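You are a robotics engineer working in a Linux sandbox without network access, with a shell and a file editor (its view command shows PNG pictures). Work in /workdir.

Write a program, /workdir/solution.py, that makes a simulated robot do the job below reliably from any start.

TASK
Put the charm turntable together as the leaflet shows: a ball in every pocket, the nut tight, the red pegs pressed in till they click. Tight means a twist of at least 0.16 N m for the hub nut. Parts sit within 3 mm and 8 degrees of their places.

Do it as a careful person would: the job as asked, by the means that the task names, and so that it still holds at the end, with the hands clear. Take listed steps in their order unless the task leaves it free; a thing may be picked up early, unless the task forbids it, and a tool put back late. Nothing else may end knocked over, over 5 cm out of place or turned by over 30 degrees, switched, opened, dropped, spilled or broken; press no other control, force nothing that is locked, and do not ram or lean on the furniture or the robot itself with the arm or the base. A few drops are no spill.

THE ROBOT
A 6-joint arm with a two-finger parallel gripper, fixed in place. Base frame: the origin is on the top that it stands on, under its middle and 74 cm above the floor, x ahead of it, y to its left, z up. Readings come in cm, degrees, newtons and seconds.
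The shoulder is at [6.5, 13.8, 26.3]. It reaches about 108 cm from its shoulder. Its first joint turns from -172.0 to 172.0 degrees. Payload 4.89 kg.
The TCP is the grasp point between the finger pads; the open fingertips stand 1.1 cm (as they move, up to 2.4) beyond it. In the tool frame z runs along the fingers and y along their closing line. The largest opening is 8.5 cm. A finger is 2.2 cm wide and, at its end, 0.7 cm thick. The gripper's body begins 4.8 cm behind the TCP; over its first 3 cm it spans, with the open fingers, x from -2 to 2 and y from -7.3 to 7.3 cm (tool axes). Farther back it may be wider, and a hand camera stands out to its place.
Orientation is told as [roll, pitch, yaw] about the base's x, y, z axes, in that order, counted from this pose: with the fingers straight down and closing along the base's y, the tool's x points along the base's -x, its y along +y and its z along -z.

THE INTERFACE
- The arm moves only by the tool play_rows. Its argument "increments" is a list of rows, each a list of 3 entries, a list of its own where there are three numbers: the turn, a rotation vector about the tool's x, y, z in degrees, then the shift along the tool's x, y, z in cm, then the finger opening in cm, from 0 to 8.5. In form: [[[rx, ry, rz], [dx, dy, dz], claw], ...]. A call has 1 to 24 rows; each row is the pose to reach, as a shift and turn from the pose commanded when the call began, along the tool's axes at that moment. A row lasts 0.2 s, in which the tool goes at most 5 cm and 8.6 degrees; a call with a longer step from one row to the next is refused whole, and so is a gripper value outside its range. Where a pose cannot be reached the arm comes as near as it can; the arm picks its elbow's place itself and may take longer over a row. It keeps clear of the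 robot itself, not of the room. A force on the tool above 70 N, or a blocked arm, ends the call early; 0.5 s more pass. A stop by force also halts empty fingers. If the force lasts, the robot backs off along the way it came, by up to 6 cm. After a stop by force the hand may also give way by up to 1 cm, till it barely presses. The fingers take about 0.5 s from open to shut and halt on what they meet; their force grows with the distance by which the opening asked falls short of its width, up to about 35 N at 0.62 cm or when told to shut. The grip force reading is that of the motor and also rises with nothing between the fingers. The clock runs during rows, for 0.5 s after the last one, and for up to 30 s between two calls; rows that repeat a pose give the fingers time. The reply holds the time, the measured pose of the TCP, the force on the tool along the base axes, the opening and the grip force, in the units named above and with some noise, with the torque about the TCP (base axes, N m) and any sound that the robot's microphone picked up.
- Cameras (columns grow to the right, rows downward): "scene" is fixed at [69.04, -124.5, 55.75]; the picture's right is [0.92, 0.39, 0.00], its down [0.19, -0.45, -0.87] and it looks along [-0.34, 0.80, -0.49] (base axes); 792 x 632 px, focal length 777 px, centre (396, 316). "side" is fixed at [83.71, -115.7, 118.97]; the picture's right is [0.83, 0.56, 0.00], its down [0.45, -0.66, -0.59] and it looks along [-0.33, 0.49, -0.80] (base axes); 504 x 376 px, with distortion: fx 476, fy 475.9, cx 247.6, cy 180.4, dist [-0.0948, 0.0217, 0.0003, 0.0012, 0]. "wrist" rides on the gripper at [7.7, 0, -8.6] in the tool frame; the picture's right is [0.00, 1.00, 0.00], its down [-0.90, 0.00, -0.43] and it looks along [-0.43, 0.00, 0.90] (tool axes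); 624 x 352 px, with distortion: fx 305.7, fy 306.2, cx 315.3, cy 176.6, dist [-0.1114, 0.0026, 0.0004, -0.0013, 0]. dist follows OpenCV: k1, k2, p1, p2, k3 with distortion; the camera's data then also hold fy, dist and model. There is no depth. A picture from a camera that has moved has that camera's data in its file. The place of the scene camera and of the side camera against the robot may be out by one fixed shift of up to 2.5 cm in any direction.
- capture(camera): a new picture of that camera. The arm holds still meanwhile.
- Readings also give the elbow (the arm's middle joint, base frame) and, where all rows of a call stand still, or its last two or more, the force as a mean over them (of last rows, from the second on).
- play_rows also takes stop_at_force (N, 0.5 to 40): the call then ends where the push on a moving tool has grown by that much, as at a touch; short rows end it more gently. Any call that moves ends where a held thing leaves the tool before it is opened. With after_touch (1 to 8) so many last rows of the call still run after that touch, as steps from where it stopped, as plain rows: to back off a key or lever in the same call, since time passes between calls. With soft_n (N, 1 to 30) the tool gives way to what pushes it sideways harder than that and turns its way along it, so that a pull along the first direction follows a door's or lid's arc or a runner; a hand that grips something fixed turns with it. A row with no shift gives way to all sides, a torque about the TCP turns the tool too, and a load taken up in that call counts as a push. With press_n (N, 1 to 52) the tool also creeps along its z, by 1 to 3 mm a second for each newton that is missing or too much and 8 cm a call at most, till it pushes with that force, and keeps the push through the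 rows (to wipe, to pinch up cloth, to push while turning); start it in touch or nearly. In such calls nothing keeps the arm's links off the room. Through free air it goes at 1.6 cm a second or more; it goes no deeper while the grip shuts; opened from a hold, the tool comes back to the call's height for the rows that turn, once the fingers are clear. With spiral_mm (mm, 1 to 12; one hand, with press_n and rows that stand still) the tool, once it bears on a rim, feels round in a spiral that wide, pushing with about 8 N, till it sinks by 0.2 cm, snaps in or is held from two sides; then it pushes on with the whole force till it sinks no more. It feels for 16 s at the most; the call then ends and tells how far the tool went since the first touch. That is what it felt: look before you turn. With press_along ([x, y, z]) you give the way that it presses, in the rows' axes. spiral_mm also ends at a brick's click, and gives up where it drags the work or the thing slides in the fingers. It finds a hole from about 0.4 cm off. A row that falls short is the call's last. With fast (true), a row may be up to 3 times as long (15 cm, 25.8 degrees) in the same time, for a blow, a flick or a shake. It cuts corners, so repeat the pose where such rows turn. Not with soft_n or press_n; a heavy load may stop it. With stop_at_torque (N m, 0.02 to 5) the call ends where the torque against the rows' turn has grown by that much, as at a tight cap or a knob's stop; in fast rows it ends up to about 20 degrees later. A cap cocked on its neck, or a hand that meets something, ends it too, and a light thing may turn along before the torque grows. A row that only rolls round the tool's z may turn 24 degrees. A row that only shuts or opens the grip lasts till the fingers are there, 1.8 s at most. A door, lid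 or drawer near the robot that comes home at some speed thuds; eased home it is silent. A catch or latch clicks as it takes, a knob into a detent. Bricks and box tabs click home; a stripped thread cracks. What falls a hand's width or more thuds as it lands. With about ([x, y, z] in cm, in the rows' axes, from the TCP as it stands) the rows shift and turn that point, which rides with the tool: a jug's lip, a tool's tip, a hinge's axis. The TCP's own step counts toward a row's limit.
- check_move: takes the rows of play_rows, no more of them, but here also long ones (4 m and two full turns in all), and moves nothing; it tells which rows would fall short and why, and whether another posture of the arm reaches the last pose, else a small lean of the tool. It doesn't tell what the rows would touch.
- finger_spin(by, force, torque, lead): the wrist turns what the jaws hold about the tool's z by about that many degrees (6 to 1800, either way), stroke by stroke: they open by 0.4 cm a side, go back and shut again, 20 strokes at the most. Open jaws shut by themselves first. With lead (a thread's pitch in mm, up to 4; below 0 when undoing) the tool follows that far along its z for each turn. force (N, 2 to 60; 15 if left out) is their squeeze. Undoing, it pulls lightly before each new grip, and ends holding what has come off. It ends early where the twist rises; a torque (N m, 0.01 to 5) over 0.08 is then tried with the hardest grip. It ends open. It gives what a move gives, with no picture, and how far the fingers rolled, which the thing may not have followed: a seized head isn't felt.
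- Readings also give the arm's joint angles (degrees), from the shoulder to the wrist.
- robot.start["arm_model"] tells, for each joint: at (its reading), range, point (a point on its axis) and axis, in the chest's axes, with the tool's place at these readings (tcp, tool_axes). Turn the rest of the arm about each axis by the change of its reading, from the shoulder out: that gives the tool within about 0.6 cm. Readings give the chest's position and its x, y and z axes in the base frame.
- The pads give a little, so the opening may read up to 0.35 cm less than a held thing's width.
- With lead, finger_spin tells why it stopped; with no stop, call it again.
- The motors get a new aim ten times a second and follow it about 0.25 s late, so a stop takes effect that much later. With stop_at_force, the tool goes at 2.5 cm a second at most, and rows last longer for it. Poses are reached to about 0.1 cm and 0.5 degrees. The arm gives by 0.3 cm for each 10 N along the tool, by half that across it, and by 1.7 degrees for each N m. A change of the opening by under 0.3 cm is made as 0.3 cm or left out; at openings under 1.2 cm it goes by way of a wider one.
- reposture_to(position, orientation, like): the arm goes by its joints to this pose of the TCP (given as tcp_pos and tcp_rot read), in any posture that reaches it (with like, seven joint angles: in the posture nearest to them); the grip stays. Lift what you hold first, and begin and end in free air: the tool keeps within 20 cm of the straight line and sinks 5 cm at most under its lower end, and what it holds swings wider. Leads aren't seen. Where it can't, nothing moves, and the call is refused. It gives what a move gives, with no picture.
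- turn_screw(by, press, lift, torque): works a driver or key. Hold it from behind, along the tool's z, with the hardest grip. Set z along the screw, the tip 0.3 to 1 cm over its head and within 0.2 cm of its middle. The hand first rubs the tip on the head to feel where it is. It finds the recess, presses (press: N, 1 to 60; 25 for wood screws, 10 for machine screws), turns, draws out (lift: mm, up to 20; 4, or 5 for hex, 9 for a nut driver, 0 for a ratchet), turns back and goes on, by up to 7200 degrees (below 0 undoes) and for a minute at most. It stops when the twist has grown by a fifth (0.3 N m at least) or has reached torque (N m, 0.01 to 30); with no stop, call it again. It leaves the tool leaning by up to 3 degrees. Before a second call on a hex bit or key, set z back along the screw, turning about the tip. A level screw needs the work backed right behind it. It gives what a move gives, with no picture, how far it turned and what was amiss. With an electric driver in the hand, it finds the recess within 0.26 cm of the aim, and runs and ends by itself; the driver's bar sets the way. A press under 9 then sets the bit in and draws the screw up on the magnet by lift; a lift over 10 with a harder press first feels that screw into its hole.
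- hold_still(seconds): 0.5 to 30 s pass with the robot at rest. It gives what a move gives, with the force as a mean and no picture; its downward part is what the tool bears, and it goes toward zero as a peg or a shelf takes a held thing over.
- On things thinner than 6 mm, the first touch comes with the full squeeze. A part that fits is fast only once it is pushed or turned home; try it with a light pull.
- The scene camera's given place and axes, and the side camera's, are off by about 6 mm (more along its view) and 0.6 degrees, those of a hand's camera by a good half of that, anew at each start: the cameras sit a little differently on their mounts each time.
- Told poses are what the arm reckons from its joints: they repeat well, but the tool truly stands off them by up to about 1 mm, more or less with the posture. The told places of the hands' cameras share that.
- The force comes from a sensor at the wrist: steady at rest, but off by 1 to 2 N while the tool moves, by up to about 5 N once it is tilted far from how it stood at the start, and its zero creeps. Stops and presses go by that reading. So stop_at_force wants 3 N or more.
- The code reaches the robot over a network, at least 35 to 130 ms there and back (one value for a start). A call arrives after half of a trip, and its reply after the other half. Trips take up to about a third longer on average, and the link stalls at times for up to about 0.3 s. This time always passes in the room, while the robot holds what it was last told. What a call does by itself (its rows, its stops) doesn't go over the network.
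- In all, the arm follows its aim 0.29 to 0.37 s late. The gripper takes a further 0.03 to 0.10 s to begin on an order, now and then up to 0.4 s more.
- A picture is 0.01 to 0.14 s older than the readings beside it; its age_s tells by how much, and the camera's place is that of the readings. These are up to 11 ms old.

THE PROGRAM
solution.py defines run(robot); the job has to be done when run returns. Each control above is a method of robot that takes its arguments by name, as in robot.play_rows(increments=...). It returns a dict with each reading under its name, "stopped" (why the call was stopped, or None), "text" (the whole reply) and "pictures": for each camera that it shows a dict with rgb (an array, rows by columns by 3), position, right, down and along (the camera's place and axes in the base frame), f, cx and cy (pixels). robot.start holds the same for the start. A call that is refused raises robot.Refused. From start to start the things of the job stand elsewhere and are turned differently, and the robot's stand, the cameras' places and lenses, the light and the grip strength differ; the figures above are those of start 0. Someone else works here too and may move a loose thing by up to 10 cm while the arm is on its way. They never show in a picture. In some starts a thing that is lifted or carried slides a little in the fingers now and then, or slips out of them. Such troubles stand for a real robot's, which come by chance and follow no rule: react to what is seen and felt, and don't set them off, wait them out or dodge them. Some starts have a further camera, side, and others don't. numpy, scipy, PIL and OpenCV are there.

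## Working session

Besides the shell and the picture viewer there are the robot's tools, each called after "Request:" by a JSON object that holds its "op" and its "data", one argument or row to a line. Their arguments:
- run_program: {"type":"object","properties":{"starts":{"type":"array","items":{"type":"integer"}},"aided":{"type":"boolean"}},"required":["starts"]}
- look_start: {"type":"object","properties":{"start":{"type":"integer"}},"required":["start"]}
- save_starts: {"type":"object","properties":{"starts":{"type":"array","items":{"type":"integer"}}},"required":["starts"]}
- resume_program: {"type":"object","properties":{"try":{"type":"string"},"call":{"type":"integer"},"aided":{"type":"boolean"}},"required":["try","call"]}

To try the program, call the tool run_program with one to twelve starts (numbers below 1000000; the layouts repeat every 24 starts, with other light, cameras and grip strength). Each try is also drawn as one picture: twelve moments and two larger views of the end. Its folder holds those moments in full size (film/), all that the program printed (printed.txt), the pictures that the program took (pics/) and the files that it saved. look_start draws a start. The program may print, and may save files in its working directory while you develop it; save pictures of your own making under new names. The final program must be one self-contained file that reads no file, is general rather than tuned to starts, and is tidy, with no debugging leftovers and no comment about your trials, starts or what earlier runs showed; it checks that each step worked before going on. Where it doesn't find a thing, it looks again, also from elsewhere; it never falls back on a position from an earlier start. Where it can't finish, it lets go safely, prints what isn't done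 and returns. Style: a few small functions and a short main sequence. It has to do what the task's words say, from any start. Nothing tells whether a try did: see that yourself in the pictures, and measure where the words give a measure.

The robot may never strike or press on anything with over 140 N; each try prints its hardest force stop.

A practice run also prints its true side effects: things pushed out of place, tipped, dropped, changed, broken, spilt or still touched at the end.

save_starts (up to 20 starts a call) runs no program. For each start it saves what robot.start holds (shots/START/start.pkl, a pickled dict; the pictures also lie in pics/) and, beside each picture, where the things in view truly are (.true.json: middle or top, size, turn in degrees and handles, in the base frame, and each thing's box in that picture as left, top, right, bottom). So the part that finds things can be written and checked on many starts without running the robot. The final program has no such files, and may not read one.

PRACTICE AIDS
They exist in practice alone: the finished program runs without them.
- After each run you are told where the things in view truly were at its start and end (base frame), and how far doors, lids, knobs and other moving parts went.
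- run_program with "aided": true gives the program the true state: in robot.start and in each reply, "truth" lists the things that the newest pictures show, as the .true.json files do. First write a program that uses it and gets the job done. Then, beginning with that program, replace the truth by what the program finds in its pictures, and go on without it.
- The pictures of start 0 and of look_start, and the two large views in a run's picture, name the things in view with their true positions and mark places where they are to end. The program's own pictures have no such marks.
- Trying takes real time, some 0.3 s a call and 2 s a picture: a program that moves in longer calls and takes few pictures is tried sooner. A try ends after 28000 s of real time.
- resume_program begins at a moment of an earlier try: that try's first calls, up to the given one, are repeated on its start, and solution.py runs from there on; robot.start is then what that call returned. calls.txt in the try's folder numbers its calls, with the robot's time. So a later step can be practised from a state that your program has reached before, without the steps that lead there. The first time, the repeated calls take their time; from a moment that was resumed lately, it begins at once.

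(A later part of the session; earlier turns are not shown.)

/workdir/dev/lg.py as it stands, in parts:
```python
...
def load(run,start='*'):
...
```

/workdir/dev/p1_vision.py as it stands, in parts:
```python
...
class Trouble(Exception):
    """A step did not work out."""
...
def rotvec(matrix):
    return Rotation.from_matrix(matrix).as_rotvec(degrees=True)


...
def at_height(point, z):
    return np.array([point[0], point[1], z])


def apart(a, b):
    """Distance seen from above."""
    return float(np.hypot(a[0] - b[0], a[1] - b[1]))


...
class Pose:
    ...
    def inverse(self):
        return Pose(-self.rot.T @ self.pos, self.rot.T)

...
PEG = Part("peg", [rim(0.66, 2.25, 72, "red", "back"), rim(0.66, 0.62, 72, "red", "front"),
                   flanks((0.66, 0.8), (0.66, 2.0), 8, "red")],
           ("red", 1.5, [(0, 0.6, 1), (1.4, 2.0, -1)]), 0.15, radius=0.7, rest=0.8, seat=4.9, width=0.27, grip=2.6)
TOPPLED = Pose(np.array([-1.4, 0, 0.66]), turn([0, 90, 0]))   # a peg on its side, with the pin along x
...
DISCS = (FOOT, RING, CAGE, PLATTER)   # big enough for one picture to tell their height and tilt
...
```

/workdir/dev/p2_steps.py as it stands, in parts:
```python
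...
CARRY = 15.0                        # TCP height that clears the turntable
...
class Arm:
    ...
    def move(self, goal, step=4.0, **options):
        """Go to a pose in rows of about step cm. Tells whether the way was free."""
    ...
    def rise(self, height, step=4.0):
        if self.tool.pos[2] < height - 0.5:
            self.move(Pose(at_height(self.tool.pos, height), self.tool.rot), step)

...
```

```bash
cd /workdir && cat dev/p2_steps.py
```

```text
# ---------------------------------------------------------------- the arm

PIVOT = np.array([6.0, 0.0, 0.0])   # the first joint's axis
PLATE = ((-14, -21.6), (15.2, 13.5))  # corners of the robot's stand, which overhangs the bench
SIDESTEP = 13.4                     # the hand stands this far beside the plane of the arm
CARRY = 15.0                        # TCP height that clears the turntable
HIGH = 30.0                         # TCP height that clears the leaflet
HOVER = 4.0
PITCH = 1.25                        # mm, of the stud's thread
TORQUE = 0.24                       # N m, half as much again as the least that counts as tight


def wrapped(degrees):
    return (degrees + 180) % 360 - 180


def heading(pos):
    """The first joint's angle with the hand over a place."""
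    return bearing(pos - PIVOT) - np.degrees(np.arcsin(min(SIDESTEP / apart(pos, PIVOT), 1)))


def lean_for(pos):
    """The least outward lean of the fingers with which the wrist reaches a place."""
    forward = np.sqrt(max(apart(pos, PIVOT) ** 2 - SIDESTEP ** 2, 0))
    for lean in sorted(range(-36, 37, 2), key=abs):
        sin, cos = np.sin(np.radians(lean)), np.cos(np.radians(lean))
        out, up = forward - 24.2 * sin - 10 * cos, pos[2] + 24.2 * cos - 10 * sin - 26.3
        if out > 17 and np.hypot(out, up) < 79.5:
            return lean
    raise Trouble("a place is out of reach")


def stance(pos, twist=0.0, lean=None):
    """A tool pose. At twist 0 the camera is on the side of the robot's base."""
    lean = lean_for(pos) if lean is None else lean
    return Pose(pos, turn(heading(pos) * UP) @ turn([0, -lean, 0]) @ turn(twist * UP) @ FINGERS_DOWN)


def unfold(pose):
    """A tool pose as reach, bearing, height, twist and swing, in which moves are straight."""
    attitude = pose.rot @ FINGERS_DOWN
    yaw = np.degrees(2 * np.arctan2(*Rotation.from_matrix(attitude).as_quat()[2:]))
    return np.array([apart(pose.pos, PIVOT), bearing(pose.pos - PIVOT), pose.pos[2],
                     wrapped(yaw - heading(pose.pos)), *rotvec(turn(-yaw * UP) @ attitude)[:2]])


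def fold(q):
    pos = PIVOT + q[0] * radial(q[1]) + q[2] * UP
    return Pose(pos, turn((heading(pos) + q[3]) * UP) @ turn([q[4], q[5], 0]) @ FINGERS_DOWN)


class Arm:
    """Moves in the base frame, from the measured pose, and minds what the fingers hold."""

    def __init__(self, robot):
        self.robot = robot
        self.correction = np.zeros(6)   # of the wrist camera's place
        self.load = None                # the part in the fingers
        self.hold = None                # its pose in the tool frame
        self.trail = []                 # the poses by which it was lifted
        self.note(robot.start)
        self.opening = min(self.width, 8.5)

    def note(self, reply):
        self.reply = reply
        attitude = Rotation.from_euler("xyz", reply["tcp_rot"], degrees=True).as_matrix()
        self.tool = Pose(np.array(reply["tcp_pos"], float), attitude @ FINGERS_DOWN)
        self.width = reply["width"]
        return reply

    @property
    def load_height(self):
        return (self.tool @ self.hold).pos[2]

    def play(self, poses, **options):
        steps = [self.tool.inverse() @ pose for pose in poses]
        rows = [[rotvec(step.rot).tolist(), step.pos.tolist(), float(self.opening)] for step in steps]
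        self.note(self.robot.play_rows(increments=rows, **options))
        if self.load and abs(self.width - self.load.width) > min(0.4, 0.6 * self.load.width):
            part, self.load = self.load, None
            raise Slipped(f"the {part.name} is not in the fingers")
        return self.reply

    def move(self, goal, step=4.0, **options):
        """Go to a pose in rows of about step cm. Tells whether the way was free."""
        a, b = unfold(self.tool), unfold(goal)
        span = np.abs(b - a)
        length = np.linalg.norm([span[0], np.radians(span[1]) * max(a[0], b[0]), span[2]])
        angle = abs(heading(goal.pos) - heading(self.tool.pos) + b[3] - a[3]) + np.hypot(*span[4:])
        count = int(max(length / step, angle / min(7.0, 3 * step))) + 1
        poses = [fold(a + (b - a) * k / count) for k in range(1, count + 1)]
        for first in range(0, count, 22):
            rows = poses[first:first + 22]
            if self.play(rows + rows[-1:], **options)["stopped"]:
                return False
        return True

    def settle(self, goal):
        """Work off the last fractions of a millimetre, as far as the steps of the motors allow."""
        for allowed in (0.04, 0.05, 0.06, 0.07, 0.08, 0.1):
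            error = goal.inverse() @ self.tool
            if apart(goal.pos, self.tool.pos) < allowed and max(abs(error.pos[2]) * 4, *abs(rotvec(error.rot))) < 0.7:
                return
            self.move(goal, 1.0)

    def travel(self, goal):
        """Go to a pose by way of a safe height, and feel the way below it."""
        step = 2.5 if self.load else 4.0
        low = goal.pos[2] < CARRY - 1
        if apart(goal.pos, self.tool.pos) > 2.5 or np.linalg.norm(rotvec(goal.rot.T @ self.tool.rot)) > 8:
            self.rise(CARRY, step)
            if low:
                self.move(Pose(at_height(goal.pos, CARRY), goal.rot), step)
        free = self.move(goal, 1.0, stop_at_force=8) if low else self.move(goal, step)
        if not free or np.linalg.norm(self.tool.pos - goal.pos) > 2:
            raise Trouble("the arm did not get through")

    def rise(self, height, step=4.0):
        if self.tool.pos[2] < height - 0.5:
            self.move(Pose(at_height(self.tool.pos, height), self.tool.rot), step)

    def lower(self, depth, force=4.0, step=0.25):
        """Go straight down until something bears the tool. Tells whether something did."""
        return not self.move(self.tool.raised(-depth), step, stop_at_force=force)

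    def feel_in(self, force, reach):
        """Feel round for a hole and push into it."""
        self.play([self.tool] * 4, press_n=force, spiral_mm=reach, press_along=(-UP @ self.tool.rot).tolist())

    def screw(self, degrees):
        """Spin the nut along its thread. Tells whether the twist rose to the torque that makes it tight."""
        self.load = None
        self.note(self.robot.finger_spin(by=degrees, lead=np.copysign(PITCH, degrees), torque=TORQUE))
        self.opening = self.width
        return "rose to the torque" in self.reply["text"]

    def grip(self, opening):
        self.opening = opening
        self.play([self.tool] * 3)

    def let_go(self, gap=1.3):
        self.move(self.tool.raised(0.1), 0.5)
        part, self.load = self.load, None
        self.grip(part.width + gap)
        self.rise(CARRY, 2.0)

    def look(self, pose=None):
        """A picture of the wrist camera, from a pose if one is given."""
        if pose:
            self.travel(pose)
        picture = self.robot.capture(camera="wrist")["pictures"]["wrist"]
        return View(picture, self.correction, self.tool, self.width)


# ---------------------------------------------------------------- finding things

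def upright(pose, z):
    return Pose(at_height(pose.pos, z), turn(bearing(pose.rot[:, 0]) * UP))


def swing_to(axis, goal):
    """The least rotation that turns one unit vector into another."""
    across = np.cross(axis, goal)
    return turn(across * np.degrees(np.arccos(np.clip(axis @ goal, -1, 1))) / max(np.linalg.norm(across), 1e-9))


def crossing(views, points):
    """The point nearest to the lines of sight through the points."""
    rays = [point - view.camera.pos for view, point in zip(views, points)]
    across = [np.eye(3) - np.outer(ray, ray) / (ray @ ray) for ray in rays]
    return np.linalg.solve(sum(across), sum(matrix @ point for matrix, point in zip(across, points)))


class Bench:
    """Knows where the turntable stands and finds the parts around it."""

    def __init__(self, arm):
        self.arm = arm
        self.axis = None
        self.overview = []   # pictures of the whole bench
        self.hints = {}      # for each part, places where it may lie
        self.origins = {}    # where each part was first found
        self.clicks = 0      # how many pegs are home

    def turntable_hints(self):
        """Round where it stood, or at first where the fixed cameras show its blue foot."""
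        if self.axis is not None:
            return [self.axis + offset * radial(heading(self.axis)) for offset in (0, 10, -10)]
        hits = []
        for name in set(self.arm.robot.start["pictures"]) - {"wrist"}:
            view = View(self.arm.robot.capture(camera=name)["pictures"][name])
            hits += [hit for hit in blobs(view, FOOT, PIVOT, 90, 3) if 30 < apart(hit[1], PIVOT) < 85][:1]
        return [pos for _, pos in sorted(hits, key=lambda hit: -hit[0])]

    def find_turntable(self):
        """Find it from high up by its uppermost disc. Returns that disc."""
        for hint in self.turntable_hints():
            self.arm.rise(HIGH)
            view = self.arm.look(stance(at_height(hint, HIGH)))
            for disc in (PLATTER, CAGE, FOOT):
                for pose in sightings(view, disc, at_height(hint, disc.seat), 30):
                    if abs(pose.pos[2] - disc.seat) < 1.2:
                        self.axis = at_height(pose.pos, 0)
                        return disc
        raise Trouble("the turntable was not found")

    def measure_axis(self):
        """From two opposite sides, so that what is left of the camera's error cancels."""
        disc = self.find_turntable()
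        views = [self.arm.look(stance(self.axis + (CARRY + disc.seat) * UP, twist)) for twist in (-90, 90)]
        guess = spun(views[0], disc, Pose(self.axis + disc.seat * UP))
        pose, share = fit(views, disc, guess, (1, 1, 0.3, 0.01, 0.01, 5), (14, 9, 5, 3, 2))
        if share < 0.4:
            raise Trouble("the turntable is not where it was")
        self.axis = at_height(pose.pos, 0)

    def calibrate(self):
        """Fit the wrist camera's place to views of the cage from several sides."""
        _, cage = self.find(CAGE)
        views = []
        for twist, x, y, z in ((90, 0, 0, 9), (90, 0, 0, 17), (0, 2, 4, 12), (0, -3, -4, 12), (-90, 0, 0, 17), (-90, 0, 0, 9)):
            views.append(self.arm.look(stance(at_height(cage.pos, z) + turn(heading(cage.pos) * UP) @ [x, y, 0], twist)))
        correction = self.arm.correction.copy()
        _, share = fit(views, CAGE, upright(cage, 0), (1, 1, 0.01, 0.05, 0.05, 5), (14, 9, 5, 3, 2), correction=correction)
        if share < 0.8:
            raise Trouble("the camera could not be calibrated")
        self.arm.correction = correction
        for view in self.overview:
            view.correct(correction)

    def survey(self, spread):
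        """Picture the bench from high up, out along one side of the foot and back along the other."""
        outward = radial(bearing(self.axis - PIVOT))
        self.overview, self.hints = [], {}
        for twist, side, reaches in ((0, spread, (36, 52, 68, 80)), (160, -spread, (80, 64, 48, 34))):
            for reach in reaches:
                place = PIVOT + reach * outward + side * np.cross(UP, outward)
                self.arm.rise(HIGH)
                self.arm.move(stance(at_height(place, HIGH), twist))
                self.overview.append(self.arm.look())

    def is_loose(self, part, pos):
        """Whether a part seen there is within reach and not one that is already fitted."""
        fitted = part in (BALL, PEG) and apart(pos, self.axis) < 8
        return not fitted and 15 < apart(pos, PIVOT) < 103

    def surveyed(self, part, z):
        """Where the survey shows a part at a height. A small one has to be at the same place in two pictures."""
        seen = [pose.pos for view in self.overview for pose in sightings(view, part, self.axis + z * UP, 55)
                if self.is_loose(part, pose.pos)]
        groups = [[other for other in seen if apart(pos, other) < 1.0] for pos in seen]
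        places = []
        for group in sorted(groups, key=len, reverse=True):
            place = np.mean(group, 0)
            if (len(group) > 1 or part in DISCS) and all(apart(place, other) > 1.5 for other in places):
                places.append(place)
        return places

    def nearest(self, view, part, place):
        """The sighting next to a place, at that height or any other where a part comes to lie."""
        for z in dict.fromkeys((round(place[2], 1), part.rest, 0.0, 3.0, 5.5, 8.0)):
            found = [pose for pose in sightings(view, part, at_height(place, z), 13) if self.is_loose(part, pose.pos)]
            if found:
                return min(found, key=lambda pose: apart(pose.pos, place))
        return None

    def grasp_pose(self, part, pose, twist=None):
        """The tool pose at which the fingers hold a part. Next to the turntable they open along its rim."""
        place = pose.pos
        lean = max((lean_for(at_height(place, z)) for z in (place[2] + 3, CARRY)), key=abs)
        if twist is None:
            cramped = 1 < apart(place, self.axis) < 16 and not lean and not part.handle
            twist = np.clip(wrapped(bearing(self.axis - place) - heading(place)), -160, 160) if cramped else 0.0
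        rot = swing_to(UP, pose.rot[:, 2]) @ stance(place, twist, lean).rot
        pads = pose.place((part.grip + 0.5 + 1.1 * abs(np.sin(np.radians(lean)))) * UP)
        pads += part.handle * np.sign(rot[:, 1] @ (self.axis - place)) * rot[:, 1]
        return Pose(pads - (fingertip_reach(part.width) - 0.5) * rot[:, 2], rot)

    def measure(self, views, part, sighted):
        """A part's pose from its sightings in two views, or None if they do not agree."""
        middle = part.blob[1] * UP
        pose = Pose(crossing(views, [pose.pos + middle for pose in sighted]) - middle, sighted[-1].rot)
        if part.edges:
            pose, share = fit(views, part, pose, LOOSE if part in (*DISCS, FALLEN) else LEVEL, (9, 5, 3, 2))
            if share < part.share - 0.1:
                return None
        support = min((part.rest, 0.0), key=lambda z: abs(z - pose.pos[2]))
        if abs(support - pose.pos[2]) < 0.6 and pose.tilt < 2.5:
            eye = views[-1].camera.pos - middle
            return upright(Pose(eye + (pose.pos - eye) * (eye[2] - support) / (eye[2] - pose.pos[2]), pose.rot), support)
        return pose if -0.3 < pose.pos[2] < 10 else None

    def close_look(self, part, place):
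        """Hover over a place until two views show the part right under the hand."""
        for _ in range(4):
            hover = self.grasp_pose(part, Pose(place)).raised(HOVER)
            above = Pose(at_height(hover.pos, max(CARRY, hover.pos[2])), hover.rot)
            aside = above.shifted(np.copysign(8, hover.rot[:, 1] @ (self.axis - place)) * hover.rot[:, 1])
            views = [self.arm.look(pose) for pose in (aside, hover if apart(place, self.axis) > 9 else above)]
            sighted = [pose for view in views if (pose := self.nearest(view, part, place))]
            if not sighted:
                return None
            pose = self.measure(views, part, sighted) if len(sighted) == 2 else None
            if pose and apart(pose.pos, place) < 1.0:
                return pose
            place = (pose or sighted[-1]).pos
        return None

    def follow_hints(self, part):
        """Look where a part was seen or lost, and last on the turntable."""
        if part not in self.hints:
            self.hints[part] = self.surveyed(part, part.rest) or self.surveyed(part, 0.0)
        while self.hints[part]:
            if pose := self.close_look(part, self.hints[part].pop(0)):
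                self.hints[part].append(pose.pos)
                self.origins.setdefault(part, pose.pos)
                return pose
        return self.close_look(part, self.axis + part.seat * UP) if self.overview else None

    def find(self, *parts):
        """One of these loose parts and its pose, with the hand over it."""
        self.arm.rise(CARRY)
        self.arm.opening = parts[0].width + 1.3
        for spread in (None, 6, 20, -20):
            if spread:
                self.survey(spread)
            for part in parts:
                if pose := self.follow_hints(part):
                    return part, pose
        raise Missing(f"the {parts[0].name} was not found")

    def inspect(self, part):
        """A picture of the turntable, and the pose of a part at or near its seat or None."""
        height = CARRY + 5 * (part.seat > CAGE.seat)
        view = self.arm.look(stance(self.axis + height * UP + 2 * radial(heading(self.axis))))
        return view, next(iter(sightings(view, part, self.axis + part.seat * UP, 3)), None)

    def seated(self, part, pose):
        return (pose is not None and apart(pose.pos, self.axis) < 0.25
                and abs(pose.pos[2] - part.seat) < 0.35 and pose.tilt < (1.8 if part is RING else 6))

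    def holes(self, disc):
        """The pockets of the cage or the sockets of the platter: those seen empty, and the others."""
        view, pose = self.inspect(disc)
        if not self.seated(disc, pose):
            raise Trouble(f"the {disc.name} is not in its seat")
        pose, _ = fit([view], disc, upright(pose, disc.seat), LYING, (3, 2))
        holes = pose.place(disc.holes)
        filled = np.array([is_filled(view, disc, hole) for hole in holes])
        return list(holes[~filled]), list(holes[filled])

    def hole_near(self, disc, place):
        """The empty hole next to a place, seen anew, for the disc turns easily."""
        empty, _ = self.holes(disc)
        if not empty:
            raise Trouble(f"no hole of the {disc.name} is seen to be empty")
        return min(empty, key=lambda hole: apart(hole, place))


# ---------------------------------------------------------------- handling

def way_out(part, place):
    """The shift that brings a part out from under the robot's stand."""
    away = at_height(place[:2] - np.clip(place[:2], *PLATE), 0)
    return radial(bearing(away)) * max(part.radius + 1 - np.linalg.norm(away), 0)


def grasp(arm, part, pose, goal):
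    """Close the fingers on a part, with the tool at the goal."""
    arm.opening = part.width + 1.3
    arm.travel(Pose(at_height(goal.pos, max(min(arm.tool.pos[2], CARRY), goal.pos[2] + 3)), goal.rot))
    arm.move(goal, 0.5, stop_at_force=5)
    if arm.tool.pos[2] > goal.pos[2] + 0.3:
        raise Trouble(f"the fingers did not get down to the {part.name}")
    arm.load = part
    arm.grip(max(part.width - 1.0, 0))
    arm.hold = arm.tool.inverse() @ pose
    arm.hold.pos[1] = np.sign(arm.hold.pos[1]) * part.handle
    arm.trail = [arm.tool, arm.tool.raised(2)]
    if (shift := way_out(part, pose.pos)).any():
        arm.trail[1:] = [arm.tool.raised(3.5), arm.tool.raised(3.5).shifted(shift)]


def lift(arm):
    for waypoint in arm.trail[1:]:
        arm.move(waypoint, 0.5)


def take(arm, bench, part, pose=None):
    """Lift a part from a pose, or else from where it is found."""
    pose = pose or bench.find(part)[1]
    grasp(arm, part, pose, bench.grasp_pose(part, pose))
    lift(arm)


def put_back(arm):
    """Set the part in the fingers down where it was taken from."""
    arm.travel(arm.trail[-1])
    arm.move(arm.trail[1], 0.5)
    arm.lower(arm.tool.pos[2] - arm.trail[0].pos[2], 6)
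    arm.let_go()


def measure_hold(arm):
    """See how the part sits in the fingers now, for it may have slid. Returns the picture."""
    view, part = arm.look(), arm.load
    slack = (0.3, 0.1, 0.3, 3, 4, 3) if part in DISCS else (0.2, 0.01, 0.01, 0.01, 0.01, 0.01)
    pads = Pose(1.5 * UP)
    for pitch in (0, 6, -6, 12, -12):
        guess = arm.tool @ Pose(pads.pos, turn([0, pitch, 0])) @ pads.inverse() @ arm.hold
        pose, share = fit([view], part, guess, slack, (14, 9, 5, 3, 2) if part in DISCS else (9, 5, 3, 2), axes=arm.tool.rot)
        if share > (0.25 if part is PEG else 0.55):
            arm.hold = arm.tool.inverse() @ pose
            return view
    raise Trouble(f"the {part.name} sits askew in the fingers")


def presenting(hold, place, twist):
    """The tool pose that holds a part upright at a place."""
    rot = stance(place, twist, 0).rot
    rot = swing_to(rot @ hold.rot[:, 2], UP) @ rot
    return Pose(place - rot @ hold.pos, rot)


def bring(arm, place, twist=0.0):
    """Carry the part to a place and line it up there."""
    arm.travel(presenting(arm.hold, place, twist))
    measure_hold(arm)
    arm.settle(presenting(arm.hold, place, twist))


def slide_on(arm):
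    """Lower the part along the spindle to its seat."""
    seat = arm.load.seat
    for _ in range(3):
        borne = arm.lower(arm.load_height - seat + 0.6)
        if not borne:
            break
        if arm.load_height < seat + 0.25:
            return
        arm.feel_in(8, 3)
    raise Trouble(f"the {arm.load.name} does not go on the spindle")


def tangential(place, axis):
    """The twist nearest to 0 at which the fingers close roughly along the circle about the axis."""
    twist = (bearing(place - axis) - heading(place) + 90) % 180 - 90
    return twist - np.clip(twist, -25, 25)


# ---------------------------------------------------------------- the steps
# Each one looks first and returns True if its work is done. Else it does a piece of that work.

def get_ready(arm, bench, part):
    if not arm.correction.any():
        bench.find_turntable()
        bench.calibrate()
    bench.measure_axis()
    return True


def push_ring(arm, bench, ring):
    """Push the ring from outside until it drops over the foot's boss."""
    outward = radial(bearing(ring.pos - bench.axis))
    twist = (bearing(outward) - heading(bench.axis)) % 180 - 90
    start = stance(at_height(ring.pos, 2.75 + fingertip_reach(0)) + 7.0 * outward, twist)
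    arm.opening = 0.0
    arm.travel(start.raised(2))
    arm.move(start, 0.3, stop_at_force=4)
    arm.move(Pose(at_height(bench.axis, start.pos[2]) + 6.2 * outward, start.rot), 0.15, stop_at_force=6)
    arm.move(arm.tool.shifted(0.5 * outward))


def fit_ring(arm, bench, part):
    """The ring is held by its wall, so it is laid down off centre, with room for the inner finger."""
    _, ring = bench.inspect(RING)
    if bench.seated(RING, ring):
        return True
    if ring and apart(ring.pos, bench.axis) < 2.5:
        push_ring(arm, bench, ring)
        return False
    take(arm, bench, RING)
    aside = presenting(arm.hold, bench.axis, 0).pos - bench.axis
    bring(arm, bench.axis + 1.4 * radial(bearing(aside)) + 10.3 * UP)
    if not arm.lower(arm.load_height - 2.2) or arm.load_height > 3.6:
        raise Trouble("the race ring does not come to lie on the foot")
    arm.let_go(0.6)
    return False


def fit_on_spindle(arm, bench, part):
    if bench.seated(part, bench.inspect(part)[1]):
        return True
    take(arm, bench, part)
    bring(arm, bench.axis + 10.3 * UP)
    slide_on(arm)
    arm.let_go()
    return False


def fit_ball(arm, bench, part):
    pockets, _ = bench.holes(CAGE)
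    if not pockets:
        return True
    take(arm, bench, BALL)
    pocket = bench.hole_near(CAGE, pockets[0])
    arm.travel(presenting(arm.hold, at_height(pocket, 4.6), tangential(pocket, bench.axis)))
    if not arm.lower(1.9, 3) or arm.load_height > 3.8:
        raise Trouble("the ball does not go into its pocket")
    arm.let_go(0.7)
    return False


def start_nut(arm, bench):
    """Carry the nut to the stud and turn it into the thread."""
    lift(arm)
    if not bench.seated(PLATTER, bench.inspect(PLATTER)[1]):
        raise Trouble("the platter is not in its seat")
    bring(arm, bench.axis + 10.0 * UP, 70)
    if not arm.lower(1.7):
        raise Trouble("the hub nut does not meet the stud")
    start = arm.tool
    arm.play([start @ Pose(np.zeros(3), turn(7.0 * k * UP)) for k in range(1, 22)], press_n=5)


def fit_nut(arm, bench, part):
    _, pose = bench.find(NUT)
    grasp(arm, NUT, pose, bench.grasp_pose(NUT, pose))
    if apart(pose.pos, bench.axis) > 0.5:
        start_nut(arm, bench)
    tight = any(arm.screw(1800) for _ in range(4))
    if tight and arm.load_height > NUT.seat + 0.25:
        arm.screw(-720)
        arm.grip(NUT.width + 1.3)
        tight = False
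    arm.rise(CARRY, 2.0)
    if not tight or not bench.seated(NUT, bench.inspect(NUT)[1]):
        raise Slipped("the hub nut is not tight on the washer")
    return True


def probes(place, count):
    """Points at which to try a hole that is seen at a place, the likeliest first."""
    rings = [(0, [0]), (0.18, [0, 180, 60, 240, 120, 300]), (0.34, range(0, 360, 30))]
    return [radius * radial(heading(place) + angle) for radius, angles in rings for angle in angles][:count]


def stand_up(arm, bench, pose):
    """Lay a fallen peg out where the cage was. From there, take it slantwise and stand it in its block."""
    spot = bench.origins[CAGE]
    spot = Pose(at_height(spot, 0), turn(bearing(spot - bench.origins[RING]) * UP))
    if apart(pose.pos, spot.pos) > 3 or pose.rot[:, 0] @ spot.rot[:, 0] < 0.9:
        across = (bearing(pose.rot[:, 0]) - heading(pose.pos) + 90) % 180 - 90
        grasp(arm, FALLEN, pose, bench.grasp_pose(FALLEN, pose, across))
        lift(arm)
        arm.travel((spot @ arm.hold.inverse()).raised(1))
        arm.lower(1.3)
        arm.let_go()
        bench.hints[FALLEN] = [spot.pos]
        return
    bench.hints[HOLE] = [at_height(bench.origins[PEG], HOLE.rest)]
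    _, hole = bench.find(HOLE)
    _, pose = bench.find(FALLEN)
    slant = turn([0, 50, 0]) @ FINGERS_DOWN
    grasp(arm, PEG, pose @ TOPPLED, pose @ Pose([2.15, 0, 0.1] + slant @ [1.1, 0, -fingertip_reach(0)], slant))
    lift(arm)
    arm.travel(presenting(arm.hold, hole.pos + UP, 0))
    measure_hold(arm)
    for offset in probes(hole.pos, 19):
        arm.move(presenting(arm.hold, hole.pos + offset + 0.4 * UP, 0), 0.5)
        if arm.lower(1.4, 3, 0.1) and arm.load_height < HOLE.rest - 0.35:
            arm.let_go()
            bench.hints[PEG] = [at_height(hole.pos, PEG.rest)]
            return
    raise Trouble("the fallen peg does not go into its block")


def press_home(arm):
    """Push the peg down till it clicks, or is felt to stand on the socket's rim. Tells whether it clicked."""
    arm.lower(1.2, 4, 0.1)
    heights = []
    while "snap" not in arm.reply["text"] and len(heights) < 12:
        arm.move(arm.tool.raised(-0.3), 0.1)
        heights.append(arm.tool.pos[2])
        if arm.reply["contact_force"][2] > (18 if heights[0] - heights[-1] < 0.1 and len(heights) > 1 else 48):
            break
    clicked = "snap" in arm.reply["text"]
    arm.move(arm.tool.raised(0.04 * arm.reply["contact_force"][2]), 0.2)
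    return clicked


def plug_in(arm, bench, socket):
    """Press the peg into a socket, which is measured in the same picture as the peg."""
    twist = tangential(socket, bench.axis)
    for offset in probes(socket, 7):
        arm.travel(presenting(arm.hold, socket + 1.7 * UP, twist))
        seen = sightings(measure_hold(arm), HOLE, socket, 2.5)
        socket = seen[0].pos if seen else bench.hole_near(PLATTER, socket)
        arm.travel(presenting(arm.hold, socket + offset + 0.4 * UP, twist))
        arm.settle(presenting(arm.hold, socket + offset + 0.4 * UP, twist))
        if press_home(arm):
            bench.clicks += 1
            return arm.let_go()
    raise Trouble("the peg did not click")


def fit_peg(arm, bench, part):
    empty, filled = bench.holes(PLATTER)
    if len(filled) > bench.clicks:
        for socket in filled:
            pose = Pose(at_height(socket, 5.3))
            grasp(arm, PEG, pose, bench.grasp_pose(PEG, pose, tangential(socket, bench.axis)))
            press_home(arm)
            arm.let_go()
        bench.clicks = len(filled)
        return False
    if not empty:
        return True
    found, pose = bench.find(PEG, FALLEN)
    if found is FALLEN:
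        stand_up(arm, bench, pose)
    else:
        take(arm, bench, PEG, pose)
        plug_in(arm, bench, empty[0])
    return False


STEPS = [(get_ready, FOOT, 1), (fit_ring, RING, 3), (fit_on_spindle, CAGE, 1), (fit_ball, BALL, 8),
         (fit_on_spindle, PLATTER, 1), (fit_on_spindle, WASHER, 1), (fit_nut, NUT, 1), (fit_peg, PEG, 10)]


def recover(arm, bench, part, trouble):
    """Free the hand, note where a lost part is likely to lie, and see whether the turntable has moved."""
    if isinstance(trouble, Slipped):
        lost = FALLEN if part is PEG else part
        bench.hints.setdefault(lost, []).insert(0, at_height(arm.tool.pos, 0))
    if arm.load:
        put_back(arm)
    arm.rise(CARRY, 2.0)
    if part is not FOOT:
        bench.measure_axis()


def complete(arm, bench, step, part, rounds):
    """Repeat a step until it is seen to be done. Tells whether it is."""
    pending = None
    for _ in range(rounds + 9):
        try:
            if pending:
                recover(arm, bench, part, pending)
            pending = None
            if step(arm, bench, part):
                return True
        except (Trouble, arm.robot.Refused) as trouble:
            print(f"{part.name}: {trouble}")
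            pending = trouble
            if isinstance(trouble, Missing):
                break
    return False


def stand_clear(arm):
    try:
        if arm.load:
            put_back(arm)
        arm.rise(HIGH)
    except (Trouble, arm.robot.Refused) as trouble:
        print(f"standing clear: {trouble}")


def run(robot):
    arm = Arm(robot)
    bench = Bench(arm)
    for k, (step, part, rounds) in enumerate(STEPS):
        if not complete(arm, bench, step, part, rounds):
            print("Not done:", ", ".join(part.name for _, part, _ in STEPS[max(k, 1):]))
            break
    stand_clear(arm)
```

```bash
cd /workdir && cat dev/p3_debug.py dev/build.sh dev/lg.py dev/mk_resume.py dev/exp.sh dev/tr.sh dev/pg.sh
```

```text
# ================================================================ development logger (not part of the final program)
import pickle as _pickle, sys as _sys, traceback as _tb
_run, _fit, _LOG, _T = run, fit, [], open("trace.txt", "w")
_NAMES = {'foot': 'turntable foot', 'ball': 'steel ball', 'platter': 'turntable platter', 'washer': 'brass washer', 'peg': 'charm peg', 'fallen peg': 'charm peg'}
_state = {"n": 0, "truth": [], "known": {}}
def _say(*a):
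    print(*a, file=_T, flush=True)
def _where():
    return ">".join(f.name for f in _tb.extract_stack()[:-2] if f.name not in ("run", "complete", "call", "play", "<module>", "fit", "<lambda>", "<listcomp>", "<genexpr>") and "solution" in f.filename)
class _Spy:
    def __init__(s, robot):
        s._r = robot
    def __getattr__(s, name):
        thing = getattr(s._r, name)
        if name in ("start", "Refused"):
            return thing
        def call(**kw):
            r = thing(**kw); _state["n"] += 1
            opts = {k: v for k, v in kw.items() if k not in ("increments", "press_along")}
            if name == "capture":
                _state["truth"] = r.get("truth") or []
                _LOG.append((f'{_state["n"]} {_where()}', {**_state.get("last", {}), **r}))
                _say(_state["n"], "PIC", len(_LOG) - 1, _where())
            elif name != "check_move":
                _state["last"] = r
                extra = [l[:170] for l in r["text"].split("\n") if l.split(":")[0] not in ("time", "tcp_pos", "tcp_rot", "contact_force", "wrist_torque", "width", "grip_force", "joint angles", "elbow", "chest position", "chest axes", "mean force", "truth") and not l.startswith("joints allow") and l.strip()]
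                _say(_state["n"], _where(), len(kw.get("increments", [])), opts or "", "t", r["time"], r["tcp_pos"], r["tcp_rot"], "F", r["contact_force"], "T", r["wrist_torque"], "w", r["width"], r["grip_force"], extra or "")
            return r
        return call
def fit(views, part, guess, slack, *a, **k):
    pose, share = _fit(views, part, guess, slack, *a, **k)
    if _sys._getframe(1).f_code.co_name != "sightings":
        near = sorted((t for t in _state["truth"] if t["name"] == _NAMES.get(part.name, part.name)), key=lambda t: apart(t["centre"], pose.pos))[:1]
        _say("     fit", _sys._getframe(1).f_code.co_name, part.name, pose.pos.round(2), f"tilt {pose.tilt:.1f} share {share:.2f} moved", (pose.pos - guess.pos).round(2),
             [("TRUE", t["centre"], t["foot_top_z"], t["tilt"]) for t in near], k["correction"].round(3) if k.get("correction") is not None else "")
    return pose, share
_print = print
def print(*a, **k):
    _print(*a, **k)
    if "file" not in k: _say("#####", _state["n"], *a)
def _spy_method(cls, name):
    inner = getattr(cls, name)
    def call(self, *a):
        r = inner(self, *a)
        part = next(x for x in a if isinstance(x, Part)); pose = r[1] if name == "inspect" else r
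        if name == "holes":
            _say("     free", len(r[0]))
        elif pose is None:
            _say("    ", name, part.name, None)
        else:
            near = sorted((t for t in _state["truth"] if t["name"] == _NAMES.get(part.name, part.name)), key=lambda t: apart(t["centre"], pose.pos))[:1]
            _say("    ", name, part.name, pose.pos.round(2), f"tilt {pose.tilt:.1f}", [("TRUE", t["centre"], t["foot_top_z"], t["tilt"]) for t in near])
        return r
    setattr(cls, name, call)
for _n in ("inspect", "measure", "holes"): _spy_method(Bench, _n)
def run(robot):
    np.set_printoptions(suppress=True)
    try:
        _run(_Spy(robot))
    finally:
        for _, d in _LOG:
            for p in d["pictures"].values():
                p["rgb"] = cv2.imencode(".png", p["rgb"])[1]
        _pickle.dump(_LOG, open("log.pkl", "wb"))
#!/bin/bash
cd /workdir
if [ "$1" = final ]; then cat dev/p1_vision.py dev/p2_steps.py > solution.py; else cat dev/p1_vision.py dev/p2_steps.py dev/p3_debug.py > solution.py; fi
python3 -c "import ast;ast.parse(open('solution.py').read())" && wc -l solution.py
import sys; sys.path.insert(0,'/workdir/dev')
import pickle, glob, types
exec(open('/workdir/dev/p1_vision.py').read()+open('/workdir/dev/p2_steps.py').read())
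from mont import mont
import re
def load(run,start='*'):
    run=glob.glob(f'/workdir/runs/{int(run):03d}_start{start}')[0]
    L=pickle.load(open(run+'/log.pkl','rb'))
    for t,d in L:
        for p in d['pictures'].values():
            if p['rgb'].ndim<3: p['rgb']=cv2.imdecode(p['rgb'],1)
    m=re.findall(r'fit calibrate.*\] \[(.*)\]',open(run+'/trace.txt').read())
    c=np.array(m[-1].split(),float) if m else np.zeros(6)
    return L,c
def tool_of(d): return Pose(np.array(d['tcp_pos']), Rotation.from_euler('xyz', d['tcp_rot'], degrees=True).as_matrix()@FINGERS_DOWN)
def view_of(d,c=np.zeros(6)): return View(d['pictures']['wrist'],c,tool_of(d),d['width'])
def true(d,name): return [t for t in d.get('truth') or [] if t['name']==name]
def crop(v,point,size,k):
    c=v.project(point); x0,y0=int(c[0])-size,int(c[1])-size
    im=cv2.copyMakeBorder(v.rgb.astype(np.uint8),400,400,400,400,0)[y0+400:y0+400+2*size,x0+400:x0+400+2*size]
    im=np.ascontiguousarray(cv2.resize(im,None,fx=k,fy=k,interpolation=cv2.INTER_CUBIC))
    return im,lambda p:tuple(np.round((p-[x0,y0]+0.5)*k-0.5).astype(int).tolist())
def overlay(v,part,pose,size=None,window=3,px=480,gain=1):
    c=pose.place(np.mean([e.points.mean(0) for e in part.edges],0) if part.edges else [0,0,0.8])
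    if size is None:
        P=v.project(pose.place(np.vstack([e.points for e in part.edges]))); size=int(np.abs(P-v.project(c)).max()*1.3+8)
    im,f=crop(v,c,size,max(1,int(px/(2*size))))
    im=np.clip(im*float(gain),0,255).astype(np.uint8)
    if part.edges:
        eye=pose.inverse().place(v.camera.pos)
        for e in part.edges:
            for p in v.project(pose.place(e.points[e.seen_from(eye)])): cv2.circle(im,f(p),1,(0,255,0),-1)
        for p in match_edges(v,part,pose,window)[1]: cv2.circle(im,f(p),1,(255,0,255),-1)
    else: cv2.circle(im,f(v.project(c)),2,(0,255,0),-1)
    return im

from t3 import truth as _truth
NM={'turntable foot':FOOT,'race ring':RING,'ball cage':CAGE,'steel ball':BALL,'turntable platter':PLATTER,'brass washer':WASHER,'hub nut':NUT,'charm peg':PEG}
def truth(s): return _truth(s%24)
_mont=mont
def mont(ims,cols,scale=1,labels=None): _mont(ims,cols,'/workdir/dev/m.png',scale,labels)
"""mk_resume.py RUN START FIRST_STEP [extra code] : build a solution that goes on from a step with the earlier run's knowledge."""
exec(open('/workdir/dev/lg.py').read())
run_,s,k=int(sys.argv[1]),int(sys.argv[2]),int(sys.argv[3]); extra=sys.argv[4] if len(sys.argv)>4 else ''
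L,c=load(run_,s); T=truth(s)
org={n:at_height(T[name][0],0).tolist() for n,name in (('CAGE','ball cage'),('RING','race ring'))}
open('/workdir/dev/e_resume.py','w').write(f'''

def run(robot):
    arm = Arm(robot); bench = Bench(arm)
    arm.correction = np.array({c.tolist()})
    bench.axis = np.array({at_height(T['turntable foot'][0],0).tolist()})
    bench.origins = {{CAGE: np.array({org['CAGE']}), RING: np.array({org['RING']})}}
    {extra}
    for step, part, rounds in STEPS[{k}:]:
        if not complete(arm, bench, step, part, rounds):
            print("Not done:", part.name); break
    stand_clear(arm)
''')
import os; os.system('/workdir/dev/exp.sh e_resume.py')
#!/bin/bash
# exp.sh FILE : build an experiment
cd /workdir; cat dev/p1_vision.py dev/p2_steps.py dev/$1 dev/p3_debug.py > solution.py
python3 -c "import ast;ast.parse(open('solution.py').read())" && echo built
#!/bin/bash
# tr.sh RUN START PATTERN BEFORE AFTER [MAXMATCH]
grep -m ${6:-1} -B$4 -A$5 -E "$3" /workdir/runs/$(printf %03d $1)_start$2/trace.txt | sed -E 's/; the commanded pose[^"]*//; s/the force on the tool changed by as much as was asked/force/; s/find>close_look>/cl>/; s/travel>move/tm/; s/fit_on_spindle/fos/; s/stop_at_force/saf/; s/ T \[[^]]*\]//' | cut -c1-${W:-260}
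#!/bin/bash
# pg.sh RUN START PATTERN : compact lines of a trace
grep -E "$3" /workdir/runs/$(printf %03d $1)_start$2/trace.txt | sed -E 's/; the commanded pose[^"]*//; s/the force on the tool changed by as much as was asked/force/; s/fit_peg>//; s/plug_in>//; s/travel>move/tm/; s/find>follow_hints>close_look>/cl>/; s/stop_at_force/saf/; s/ T \[[^]]*\]//; s/ t [0-9.]+ / /; s/\(.TRUE., //' | cut -c1-${W:-150}
```

```bash
cd /workdir && grep -H "fit measure_hold" runs/01[5-9]*/trace.txt runs/02*/trace.txt | sed -E 's/runs\///; s/\/trace.txt: *fit measure_hold//; s/\(.TRUE., //' | grep -v " peg " | cut -c1-190 | head -90
```

```text
019_start0 race ring [ 28.43 -49.13  10.13] tilt 2.1 share 0.77 moved [ 0.1   0.11 -0.2 ] [[28.4, -49.2, 10.4], [9.9, 10.9], 2)] 
019_start0 ball cage [ 26.9  -49.43  10.34] tilt 0.3 share 0.96 moved [ 0.03  0.04 -0.02] [[26.9, -49.5, 11.1], [10.3, 11.9], 0)] 
019_start14 race ring [ 28.8  -47.74  10.27] tilt 0.3 share 0.85 moved [-0.02 -0.04 -0.05] [[28.8, -47.8, 10.6], [10.3, 10.8], 0)] 
019_start14 ball cage [ 27.42 -47.78  10.39] tilt 0.3 share 0.97 moved [-0.03  0.02 -0.01] [[27.4, -47.8, 11.2], [10.4, 12.0], 0)] 
019_start2 race ring [ 23.92 -45.25  10.32] tilt 0.3 share 0.81 moved [0.01 0.03 0.02] [[23.9, -45.2, 10.6], [10.3, 10.8], 0)] 
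019_start2 ball cage [ 22.5  -45.44  10.27] tilt 0.3 share 0.93 moved [-0.02 -0.01 -0.05] [[22.5, -45.4, 11.1], [10.3, 11.9], 0)] 
019_start35 race ring [27.26 41.86 10.23] tilt 0.2 share 0.77 moved [-0.04 -0.03 -0.04] [[27.3, 41.9, 10.5], [10.2, 10.8], 0)] 
019_start35 ball cage [28.26 40.91 10.29] tilt 0.2 share 0.89 moved [-0.    0.03 -0.08] [[28.3, 40.9, 11.0], [10.3, 11.8], 0)] 
020_start0 race ring [ 28.32 -49.13  10.26] tilt 0.4 share 0.76 moved [ 0.1   0.07 -0.01] [[28.3, -49.2, 10.5], [10.2, 10.8], 0)] 
020_start14 race ring [ 28.79 -47.49  10.3 ] tilt 0.2 share 0.85 moved [-0.03  0.1  -0.  ] [[28.8, -47.5, 10.6], [10.3, 10.8], 0)] 
020_start14 ball cage [ 27.44 -47.82  10.27] tilt 0.2 share 0.93 moved [ 0.02 -0.01  0.02] [[27.4, -47.8, 11.0], [10.3, 11.8], 0)] 
020_start14 platter [ 27.47 -47.76  10.4 ] tilt 0.3 share 0.98 moved [-0.05  0.03  0.03] [[27.5, -47.8, 11.7], [10.3, 13.1], 0)] 
020_start14 washer [ 27.47 -47.76  10.33] tilt 0.1 share 0.86 moved [-0.03  0.04  0.  ] [[27.5, -47.8, 10.5], [10.3, 10.7], 0)] 
020_start14 hub nut [ 27.48 -47.84   9.96] tilt 0.1 share 0.79 moved [ 0.   -0.02 -0.01] [[27.5, -47.8, 10.9], [10.0, 11.7], 0)] 
020_start2 race ring [ 23.91 -45.22  10.21] tilt 0.2 share 0.84 moved [ 0.05  0.06 -0.01] [[23.9, -45.2, 10.5], [10.2, 10.7], 0)] 
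020_start2 ball cage [ 22.54 -45.46  10.32] tilt 0.5 share 0.93 moved [-0.03  0.01 -0.03] [[22.5, -45.4, 11.1], [10.3, 11.9], 0)] 
020_start2 platter [ 22.52 -45.53  10.34] tilt 0.6 share 0.98 moved [0.01 0.   0.04] [[22.5, -45.6, 11.6], [10.3, 13.0], 0)] 
020_start2 washer [ 22.54 -45.43  10.35] tilt 0.4 share 0.87 moved [-0.02  0.06  0.  ] [[22.5, -45.5, 10.6], [10.3, 10.8], 1)] 
020_start2 hub nut [ 22.41 -45.48  10.  ] tilt 0.3 share 0.71 moved [-0.08 -0.01 -0.  ] [[22.5, -45.5, 10.9], [10.0, 11.7], 0)] 
020_start35 race ring [27.33 41.89 10.24] tilt 0.2 share 0.78 moved [-0.02 -0.02 -0.04] [[27.4, 41.9, 10.5], [10.2, 10.8], 0)] 
020_start35 ball cage [28.37 40.86 10.37] tilt 0.2 share 0.93 moved [ 0.   -0.01  0.04] [[28.4, 40.9, 11.1], [10.3, 11.9], 0)] 
021_start0 race ring [ 28.42 -49.23  10.22] tilt 0.3 share 0.75 moved [ 0.08  0.08 -0.01] [[28.4, -49.3, 10.5], [10.2, 10.8], 0)] 
021_start0 ball cage [ 26.9  -49.38  10.3 ] tilt 0.5 share 0.93 moved [ 0.01  0.02 -0.03] [[26.9, -49.4, 11.1], [10.3, 11.9], 0)] 
021_start0 platter [ 26.88 -49.36  10.26] tilt 0.3 share 0.95 moved [ 0.02  0.03 -0.03] [[26.9, -49.4, 11.6], [10.3, 13.0], 0)] 
021_start0 washer [ 26.97 -49.39  10.3 ] tilt 0.4 share 0.83 moved [ 0.03  0.03 -0.  ] [[27.0, -49.5, 10.5], [10.3, 10.7], 0)] 
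021_start0 hub nut [ 26.97 -49.41  10.02] tilt 0.2 share 0.66 moved [-0.    0.01 -0.01] [[27.0, -49.4, 10.9], [10.0, 11.8], 1)] 
021_start14 race ring [ 28.88 -47.47  10.28] tilt 0.4 share 0.83 moved [-0.03  0.12 -0.02] [[28.9, -47.5, 10.5], [10.3, 10.8], 0)] 
021_start14 ball cage [ 27.42 -47.78  10.33] tilt 0.3 share 0.98 moved [-0.05  0.03 -0.01] [[27.4, -47.8, 11.1], [10.3, 11.9], 0)] 
021_start14 platter [ 27.45 -47.75  10.27] tilt 0.3 share 0.98 moved [-0.    0.05  0.02] [[27.5, -47.8, 11.6], [10.2, 12.9], 0)] 
021_start14 washer [ 27.47 -47.78  10.27] tilt 0.1 share 0.89 moved [-0.03  0.03  0.  ] [[27.5, -47.8, 10.5], [10.3, 10.7], 0)] 
021_start14 hub nut [ 27.57 -47.78   9.98] tilt 0.1 share 0.81 moved [-0.01 -0.01 -0.01] [[27.6, -47.8, 10.9], [10.0, 11.7], 0)] 
021_start2 race ring [ 23.96 -45.26  10.32] tilt 0.3 share 0.80 moved [0.05 0.01 0.  ] [[23.9, -45.3, 10.6], [10.3, 10.8], 0)] 
021_start2 ball cage [ 22.47 -45.42  10.29] tilt 0.3 share 0.93 moved [ 0.01  0.03 -0.01] [[22.4, -45.4, 11.1], [10.3, 11.9], 0)] 
021_start2 platter [ 22.39 -45.25  10.29] tilt 0.3 share 0.97 moved [-0.03  0.16  0.01] [[22.4, -45.3, 11.6], [10.3, 12.9], 0)] 
021_start2 washer [ 22.51 -45.35  10.26] tilt 0.2 share 0.84 moved [-0.01  0.1   0.  ] [[22.5, -45.4, 10.5], [10.3, 10.7], 0)] 
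021_start2 hub nut [ 22.5  -45.44  10.01] tilt 0.4 share 0.79 moved [-0.03  0.01 -0.01] [[22.6, -45.4, 10.9], [10.0, 11.8], 0)] 
021_start35 race ring [27.31 41.89 10.22] tilt 0.5 share 0.83 moved [ 0.    0.01 -0.07] [[27.4, 41.9, 10.5], [10.2, 10.8], 0)] 
021_start35 ball cage [28.29 40.89 10.2 ] tilt 0.4 share 0.89 moved [-0.01 -0.01 -0.05] [[28.3, 40.9, 11.0], [10.2, 11.8], 0)] 
021_start35 platter [28.33 40.91 10.32] tilt 0.2 share 0.95 moved [0.01 0.03 0.01] [[28.3, 40.9, 11.6], [10.3, 13.0], 0)] 
021_start35 washer [28.26 40.8  10.29] tilt 0.3 share 0.74 moved [-0.05 -0.03 -0.  ] [[28.4, 40.9, 10.5], [10.3, 10.7], 0)] 
021_start35 hub nut [28.27 40.83  9.98] tilt 0.3 share 0.66 moved [ 0.03 -0.07 -0.01] [[28.2, 41.0, 10.8], [10.0, 11.7], 0)] 
```

```bash
cd /workdir && grep -H "#####" runs/01[5-9]*/trace.txt runs/02*/trace.txt | sed -E 's/runs\///; s/\/trace.txt://' | cut -c1-120 | head -70; ls runs | tail -30
```

```text
019_start0##### 226 ball: the ball cage is not in its seat
019_start0##### 255 ball: the ball is not in the fingers
019_start0##### 266 ball: the ball cage is not in its seat
019_start0##### 289 ball: the fingers did not get down to the ball
019_start0##### 307 ball: the fingers did not get down to the ball
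019_start0##### 325 ball: the fingers did not get down to the ball
019_start0##### 336 ball: the ball cage is not in its seat
019_start0##### 346 ball: the ball cage is not in its seat
019_start0##### 356 ball: the ball cage is not in its seat
019_start0##### 356 Not done: ball, platter, washer, hub nut, peg
019_start14##### 238 ball: the ball cage is not in its seat
019_start14##### 267 ball: the ball cage is not in its seat
019_start14##### 284 ball: the ball cage is not in its seat
019_start14##### 310 ball: the fingers did not get down to the ball
019_start14##### 328 ball: the fingers did not get down to the ball
019_start14##### 346 ball: the fingers did not get down to the ball
019_start14##### 357 ball: the ball cage is not in its seat
019_start14##### 384 ball: the ball is not in the fingers
019_start14##### 429 ball: the ball cage is not in its seat
019_start14##### 429 Not done: ball, platter, washer, hub nut, peg
019_start2##### 204 ball: the ball cage is not in its seat
019_start2##### 214 ball: the ball cage is not in its seat
019_start2##### 224 ball: the ball cage is not in its seat
019_start2##### 260 ball: the ball cage is not in its seat
019_start2##### 309 ball: the ball cage is not in its seat
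019_start2##### 326 ball: the ball cage is not in its seat
019_start2##### 336 ball: the ball cage is not in its seat
019_start2##### 346 ball: the ball cage is not in its seat
019_start2##### 381 ball: the arm did not get through
019_start2##### 381 Not done: ball, platter, washer, hub nut, peg
019_start35##### 224 ball: the ball cage is not in its seat
019_start35##### 234 ball: the ball cage is not in its seat
019_start35##### 244 ball: the ball cage is not in its seat
019_start35##### 254 ball: the ball cage is not in its seat
019_start35##### 264 ball: the ball cage is not in its seat
019_start35##### 274 ball: the ball cage is not in its seat
019_start35##### 284 ball: the ball cage is not in its seat
019_start35##### 294 ball: the ball cage is not in its seat
019_start35##### 304 ball: the ball cage is not in its seat
019_start35##### 304 Not done: ball, platter, washer, hub nut, peg
020_start0##### 95 ball cage: the ball cage is not in the fingers
020_start0##### 105 ball cage: the arm did not get through
020_start0##### 114 ball cage: the arm did not get through
020_start0##### 123 ball cage: the arm did not get through
020_start0##### 124 ball cage: the arm did not get through
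020_start0##### 133 ball cage: the arm did not get through
020_start0##### 142 ball cage: the arm did not get through
020_start0##### 143 ball cage: the arm did not get through
020_start0##### 143 Not done: ball cage, ball, platter, washer, hub nut, peg
020_start14##### 336 nut 7.744613965574547 Pose(pos=array([ 27.44179557, -47.77392529,   7.80027923]), rot=array([[ 1.  
020_start14##### 339 peg: the arm did not get through
020_start14##### 350 peg: the arm did not get through
020_start14##### 361 peg: the arm did not get through
020_start14##### 372 peg: the arm did not get through
020_start14##### 383 peg: the arm did not get through
020_start14##### 394 peg: the arm did not get through
020_start14##### 404 peg: a place is out of reach
020_start14##### 441 peg 5.48 4.7 True [-0.2, -0.4, 18.9]
020_start14##### 448 peg: the arm did not get through
020_start14##### 459 peg: the arm did not get through
020_start14##### 470 peg: the arm did not get through
020_start14##### 470 Not done: peg
020_start2##### 278 platter: the platter is not in the fingers
020_start2##### 298 platter: the platter is not in the fingers
020_start2##### 381 nut 7.738247190806401 Pose(pos=array([ 22.47535466, -45.37532483,   7.79960502]), rot=array([[ 0.999
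020_start2##### 384 peg: the arm did not get through
020_start2##### 395 peg: the arm did not get through
020_start2##### 406 peg: the arm did not get through
020_start2##### 417 peg: the arm did not get through
020_start2##### 428 peg: the arm did not get through
015_start7
016_start0
016_start1
016_start11
016_start12
016_start14
016_start4
017_start0
017_start1
017_start11
017_start14
017_start2
017_start8
018_start2
019_start0
019_start14
019_start2
019_start35
020_start0
020_start14
020_start2
020_start35
021_start0
021_start14
021_start2
021_start35
022_start2
023_start2
024_start2
025_start2
```

```bash
cd /workdir && python3 - <<'E'
import re
p='dev/p1_vision.py'; s=open(p).read()
s=s.replace('seat=4.9, width=0.27, grip=2.6)','seat=4.9, width=0.4, grip=2.6)')
open(p,'w').write(s)
p='dev/p2_steps.py'; s=open(p).read()
s=s.replace('''        step = 2.5 if self.load else 4.0
        low = goal.pos[2] < CARRY - 1
        if apart(goal.pos, self.tool.pos) > 2.5 or np.linalg.norm(rotvec(goal.rot.T @ self.tool.rot)) > 8:
            self.rise(CARRY, step)
            if low:
                self.move(Pose(at_height(goal.pos, CARRY), goal.rot), step)
''','''        step, safe = (2.5, CARRY + max(self.load.grip - 1, 0)) if self.load else (4.0, CARRY)
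        low = goal.pos[2] < safe - 1
        if apart(goal.pos, self.tool.pos) > 2.5 or np.linalg.norm(rotvec(goal.rot.T @ self.tool.rot)) > 8:
            self.rise(safe, step)
            if low:
                self.move(Pose(at_height(goal.pos, safe), goal.rot), step)
''')
s=s.replace('''        if share > (0.25 if part is PEG else 0.55):
            arm.hold = arm.tool.inverse() @ pose
            return view
    raise Trouble(f"the {part.name} sits askew in the fingers")''','''        if share > (0.7 if part is PEG else 0.55) and (part in DISCS or apart(pose.pos, guess.pos) < 0.3):
            arm.hold = arm.tool.inverse() @ pose
            return view
    raise Trouble(f"the {part.name} has slid in the fingers")''')
open(p,'w').write(s)
p='dev/p3_debug.py'; s=open(p).read()
s=s.replace('''if _sys._getframe(1).f_code.co_name != "sightings":''','''if _sys._getframe(1).f_code.co_name not in ("sightings", "<genexpr>", "<listcomp>"):''')
open(p,'w').write(s)
E
dev/build.sh; grep -H "fit measure_hold peg" runs/02[3-5]*/trace.txt | cut -c1-170 | head -20
```

```text
1162 solution.py
runs/023_start2/trace.txt:     fit measure_hold peg [ 24.65 -40.23   6.32] tilt 0.0 share 0.73 moved [-0.    0.02 -0.  ] [('TRUE', [24.6, -40.3, 8.4], [6.3, 10.6], 0)] 
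runs/024_start2/trace.txt:     fit measure_hold peg [ 24.65 -40.23   6.32] tilt 0.0 share 0.73 moved [-0.    0.02 -0.  ] [('TRUE', [24.6, -40.3, 8.4], [6.3, 10.6], 0)] 
runs/025_start2/trace.txt:     fit measure_hold peg [ 24.67 -40.06   7.17] tilt 0.3 share 0.97 moved [-0.    0.13 -0.  ] [('TRUE', [24.7, -40.2, 9.1], [7.0, 11.2], 0)] 
runs/025_start2/trace.txt:     fit measure_hold peg [ 17.35 -43.2    7.18] tilt 0.1 share 0.94 moved [-0.03  0.01 -0.  ] [('TRUE', [24.7, -40.3, 7.0], [4.9, 9.2], 2)] 
runs/025_start2/trace.txt:     fit measure_hold peg [ 20.24 -50.44   7.19] tilt 0.3 share 0.92 moved [-0.02  0.07 -0.01] [('TRUE', [20.2, -50.5, 9.2], [7.1, 11.3], 0)] 
runs/025_start2/trace.txt:     fit measure_hold peg [ 27.24 -47.04   7.26] tilt 0.2 share 0.50 moved [-0.41  0.45 -0.  ] [('TRUE', [24.6, -40.2, 7.0], [4.9, 9.1], 1)] 
runs/025_start2/trace.txt:     fit measure_hold peg [ 27.68 -47.52   7.21] tilt 0.3 share 0.97 moved [ 0.   -0.03  0.  ] [('TRUE', [24.6, -40.3, 7.0], [4.9, 9.1], 1)] 
```

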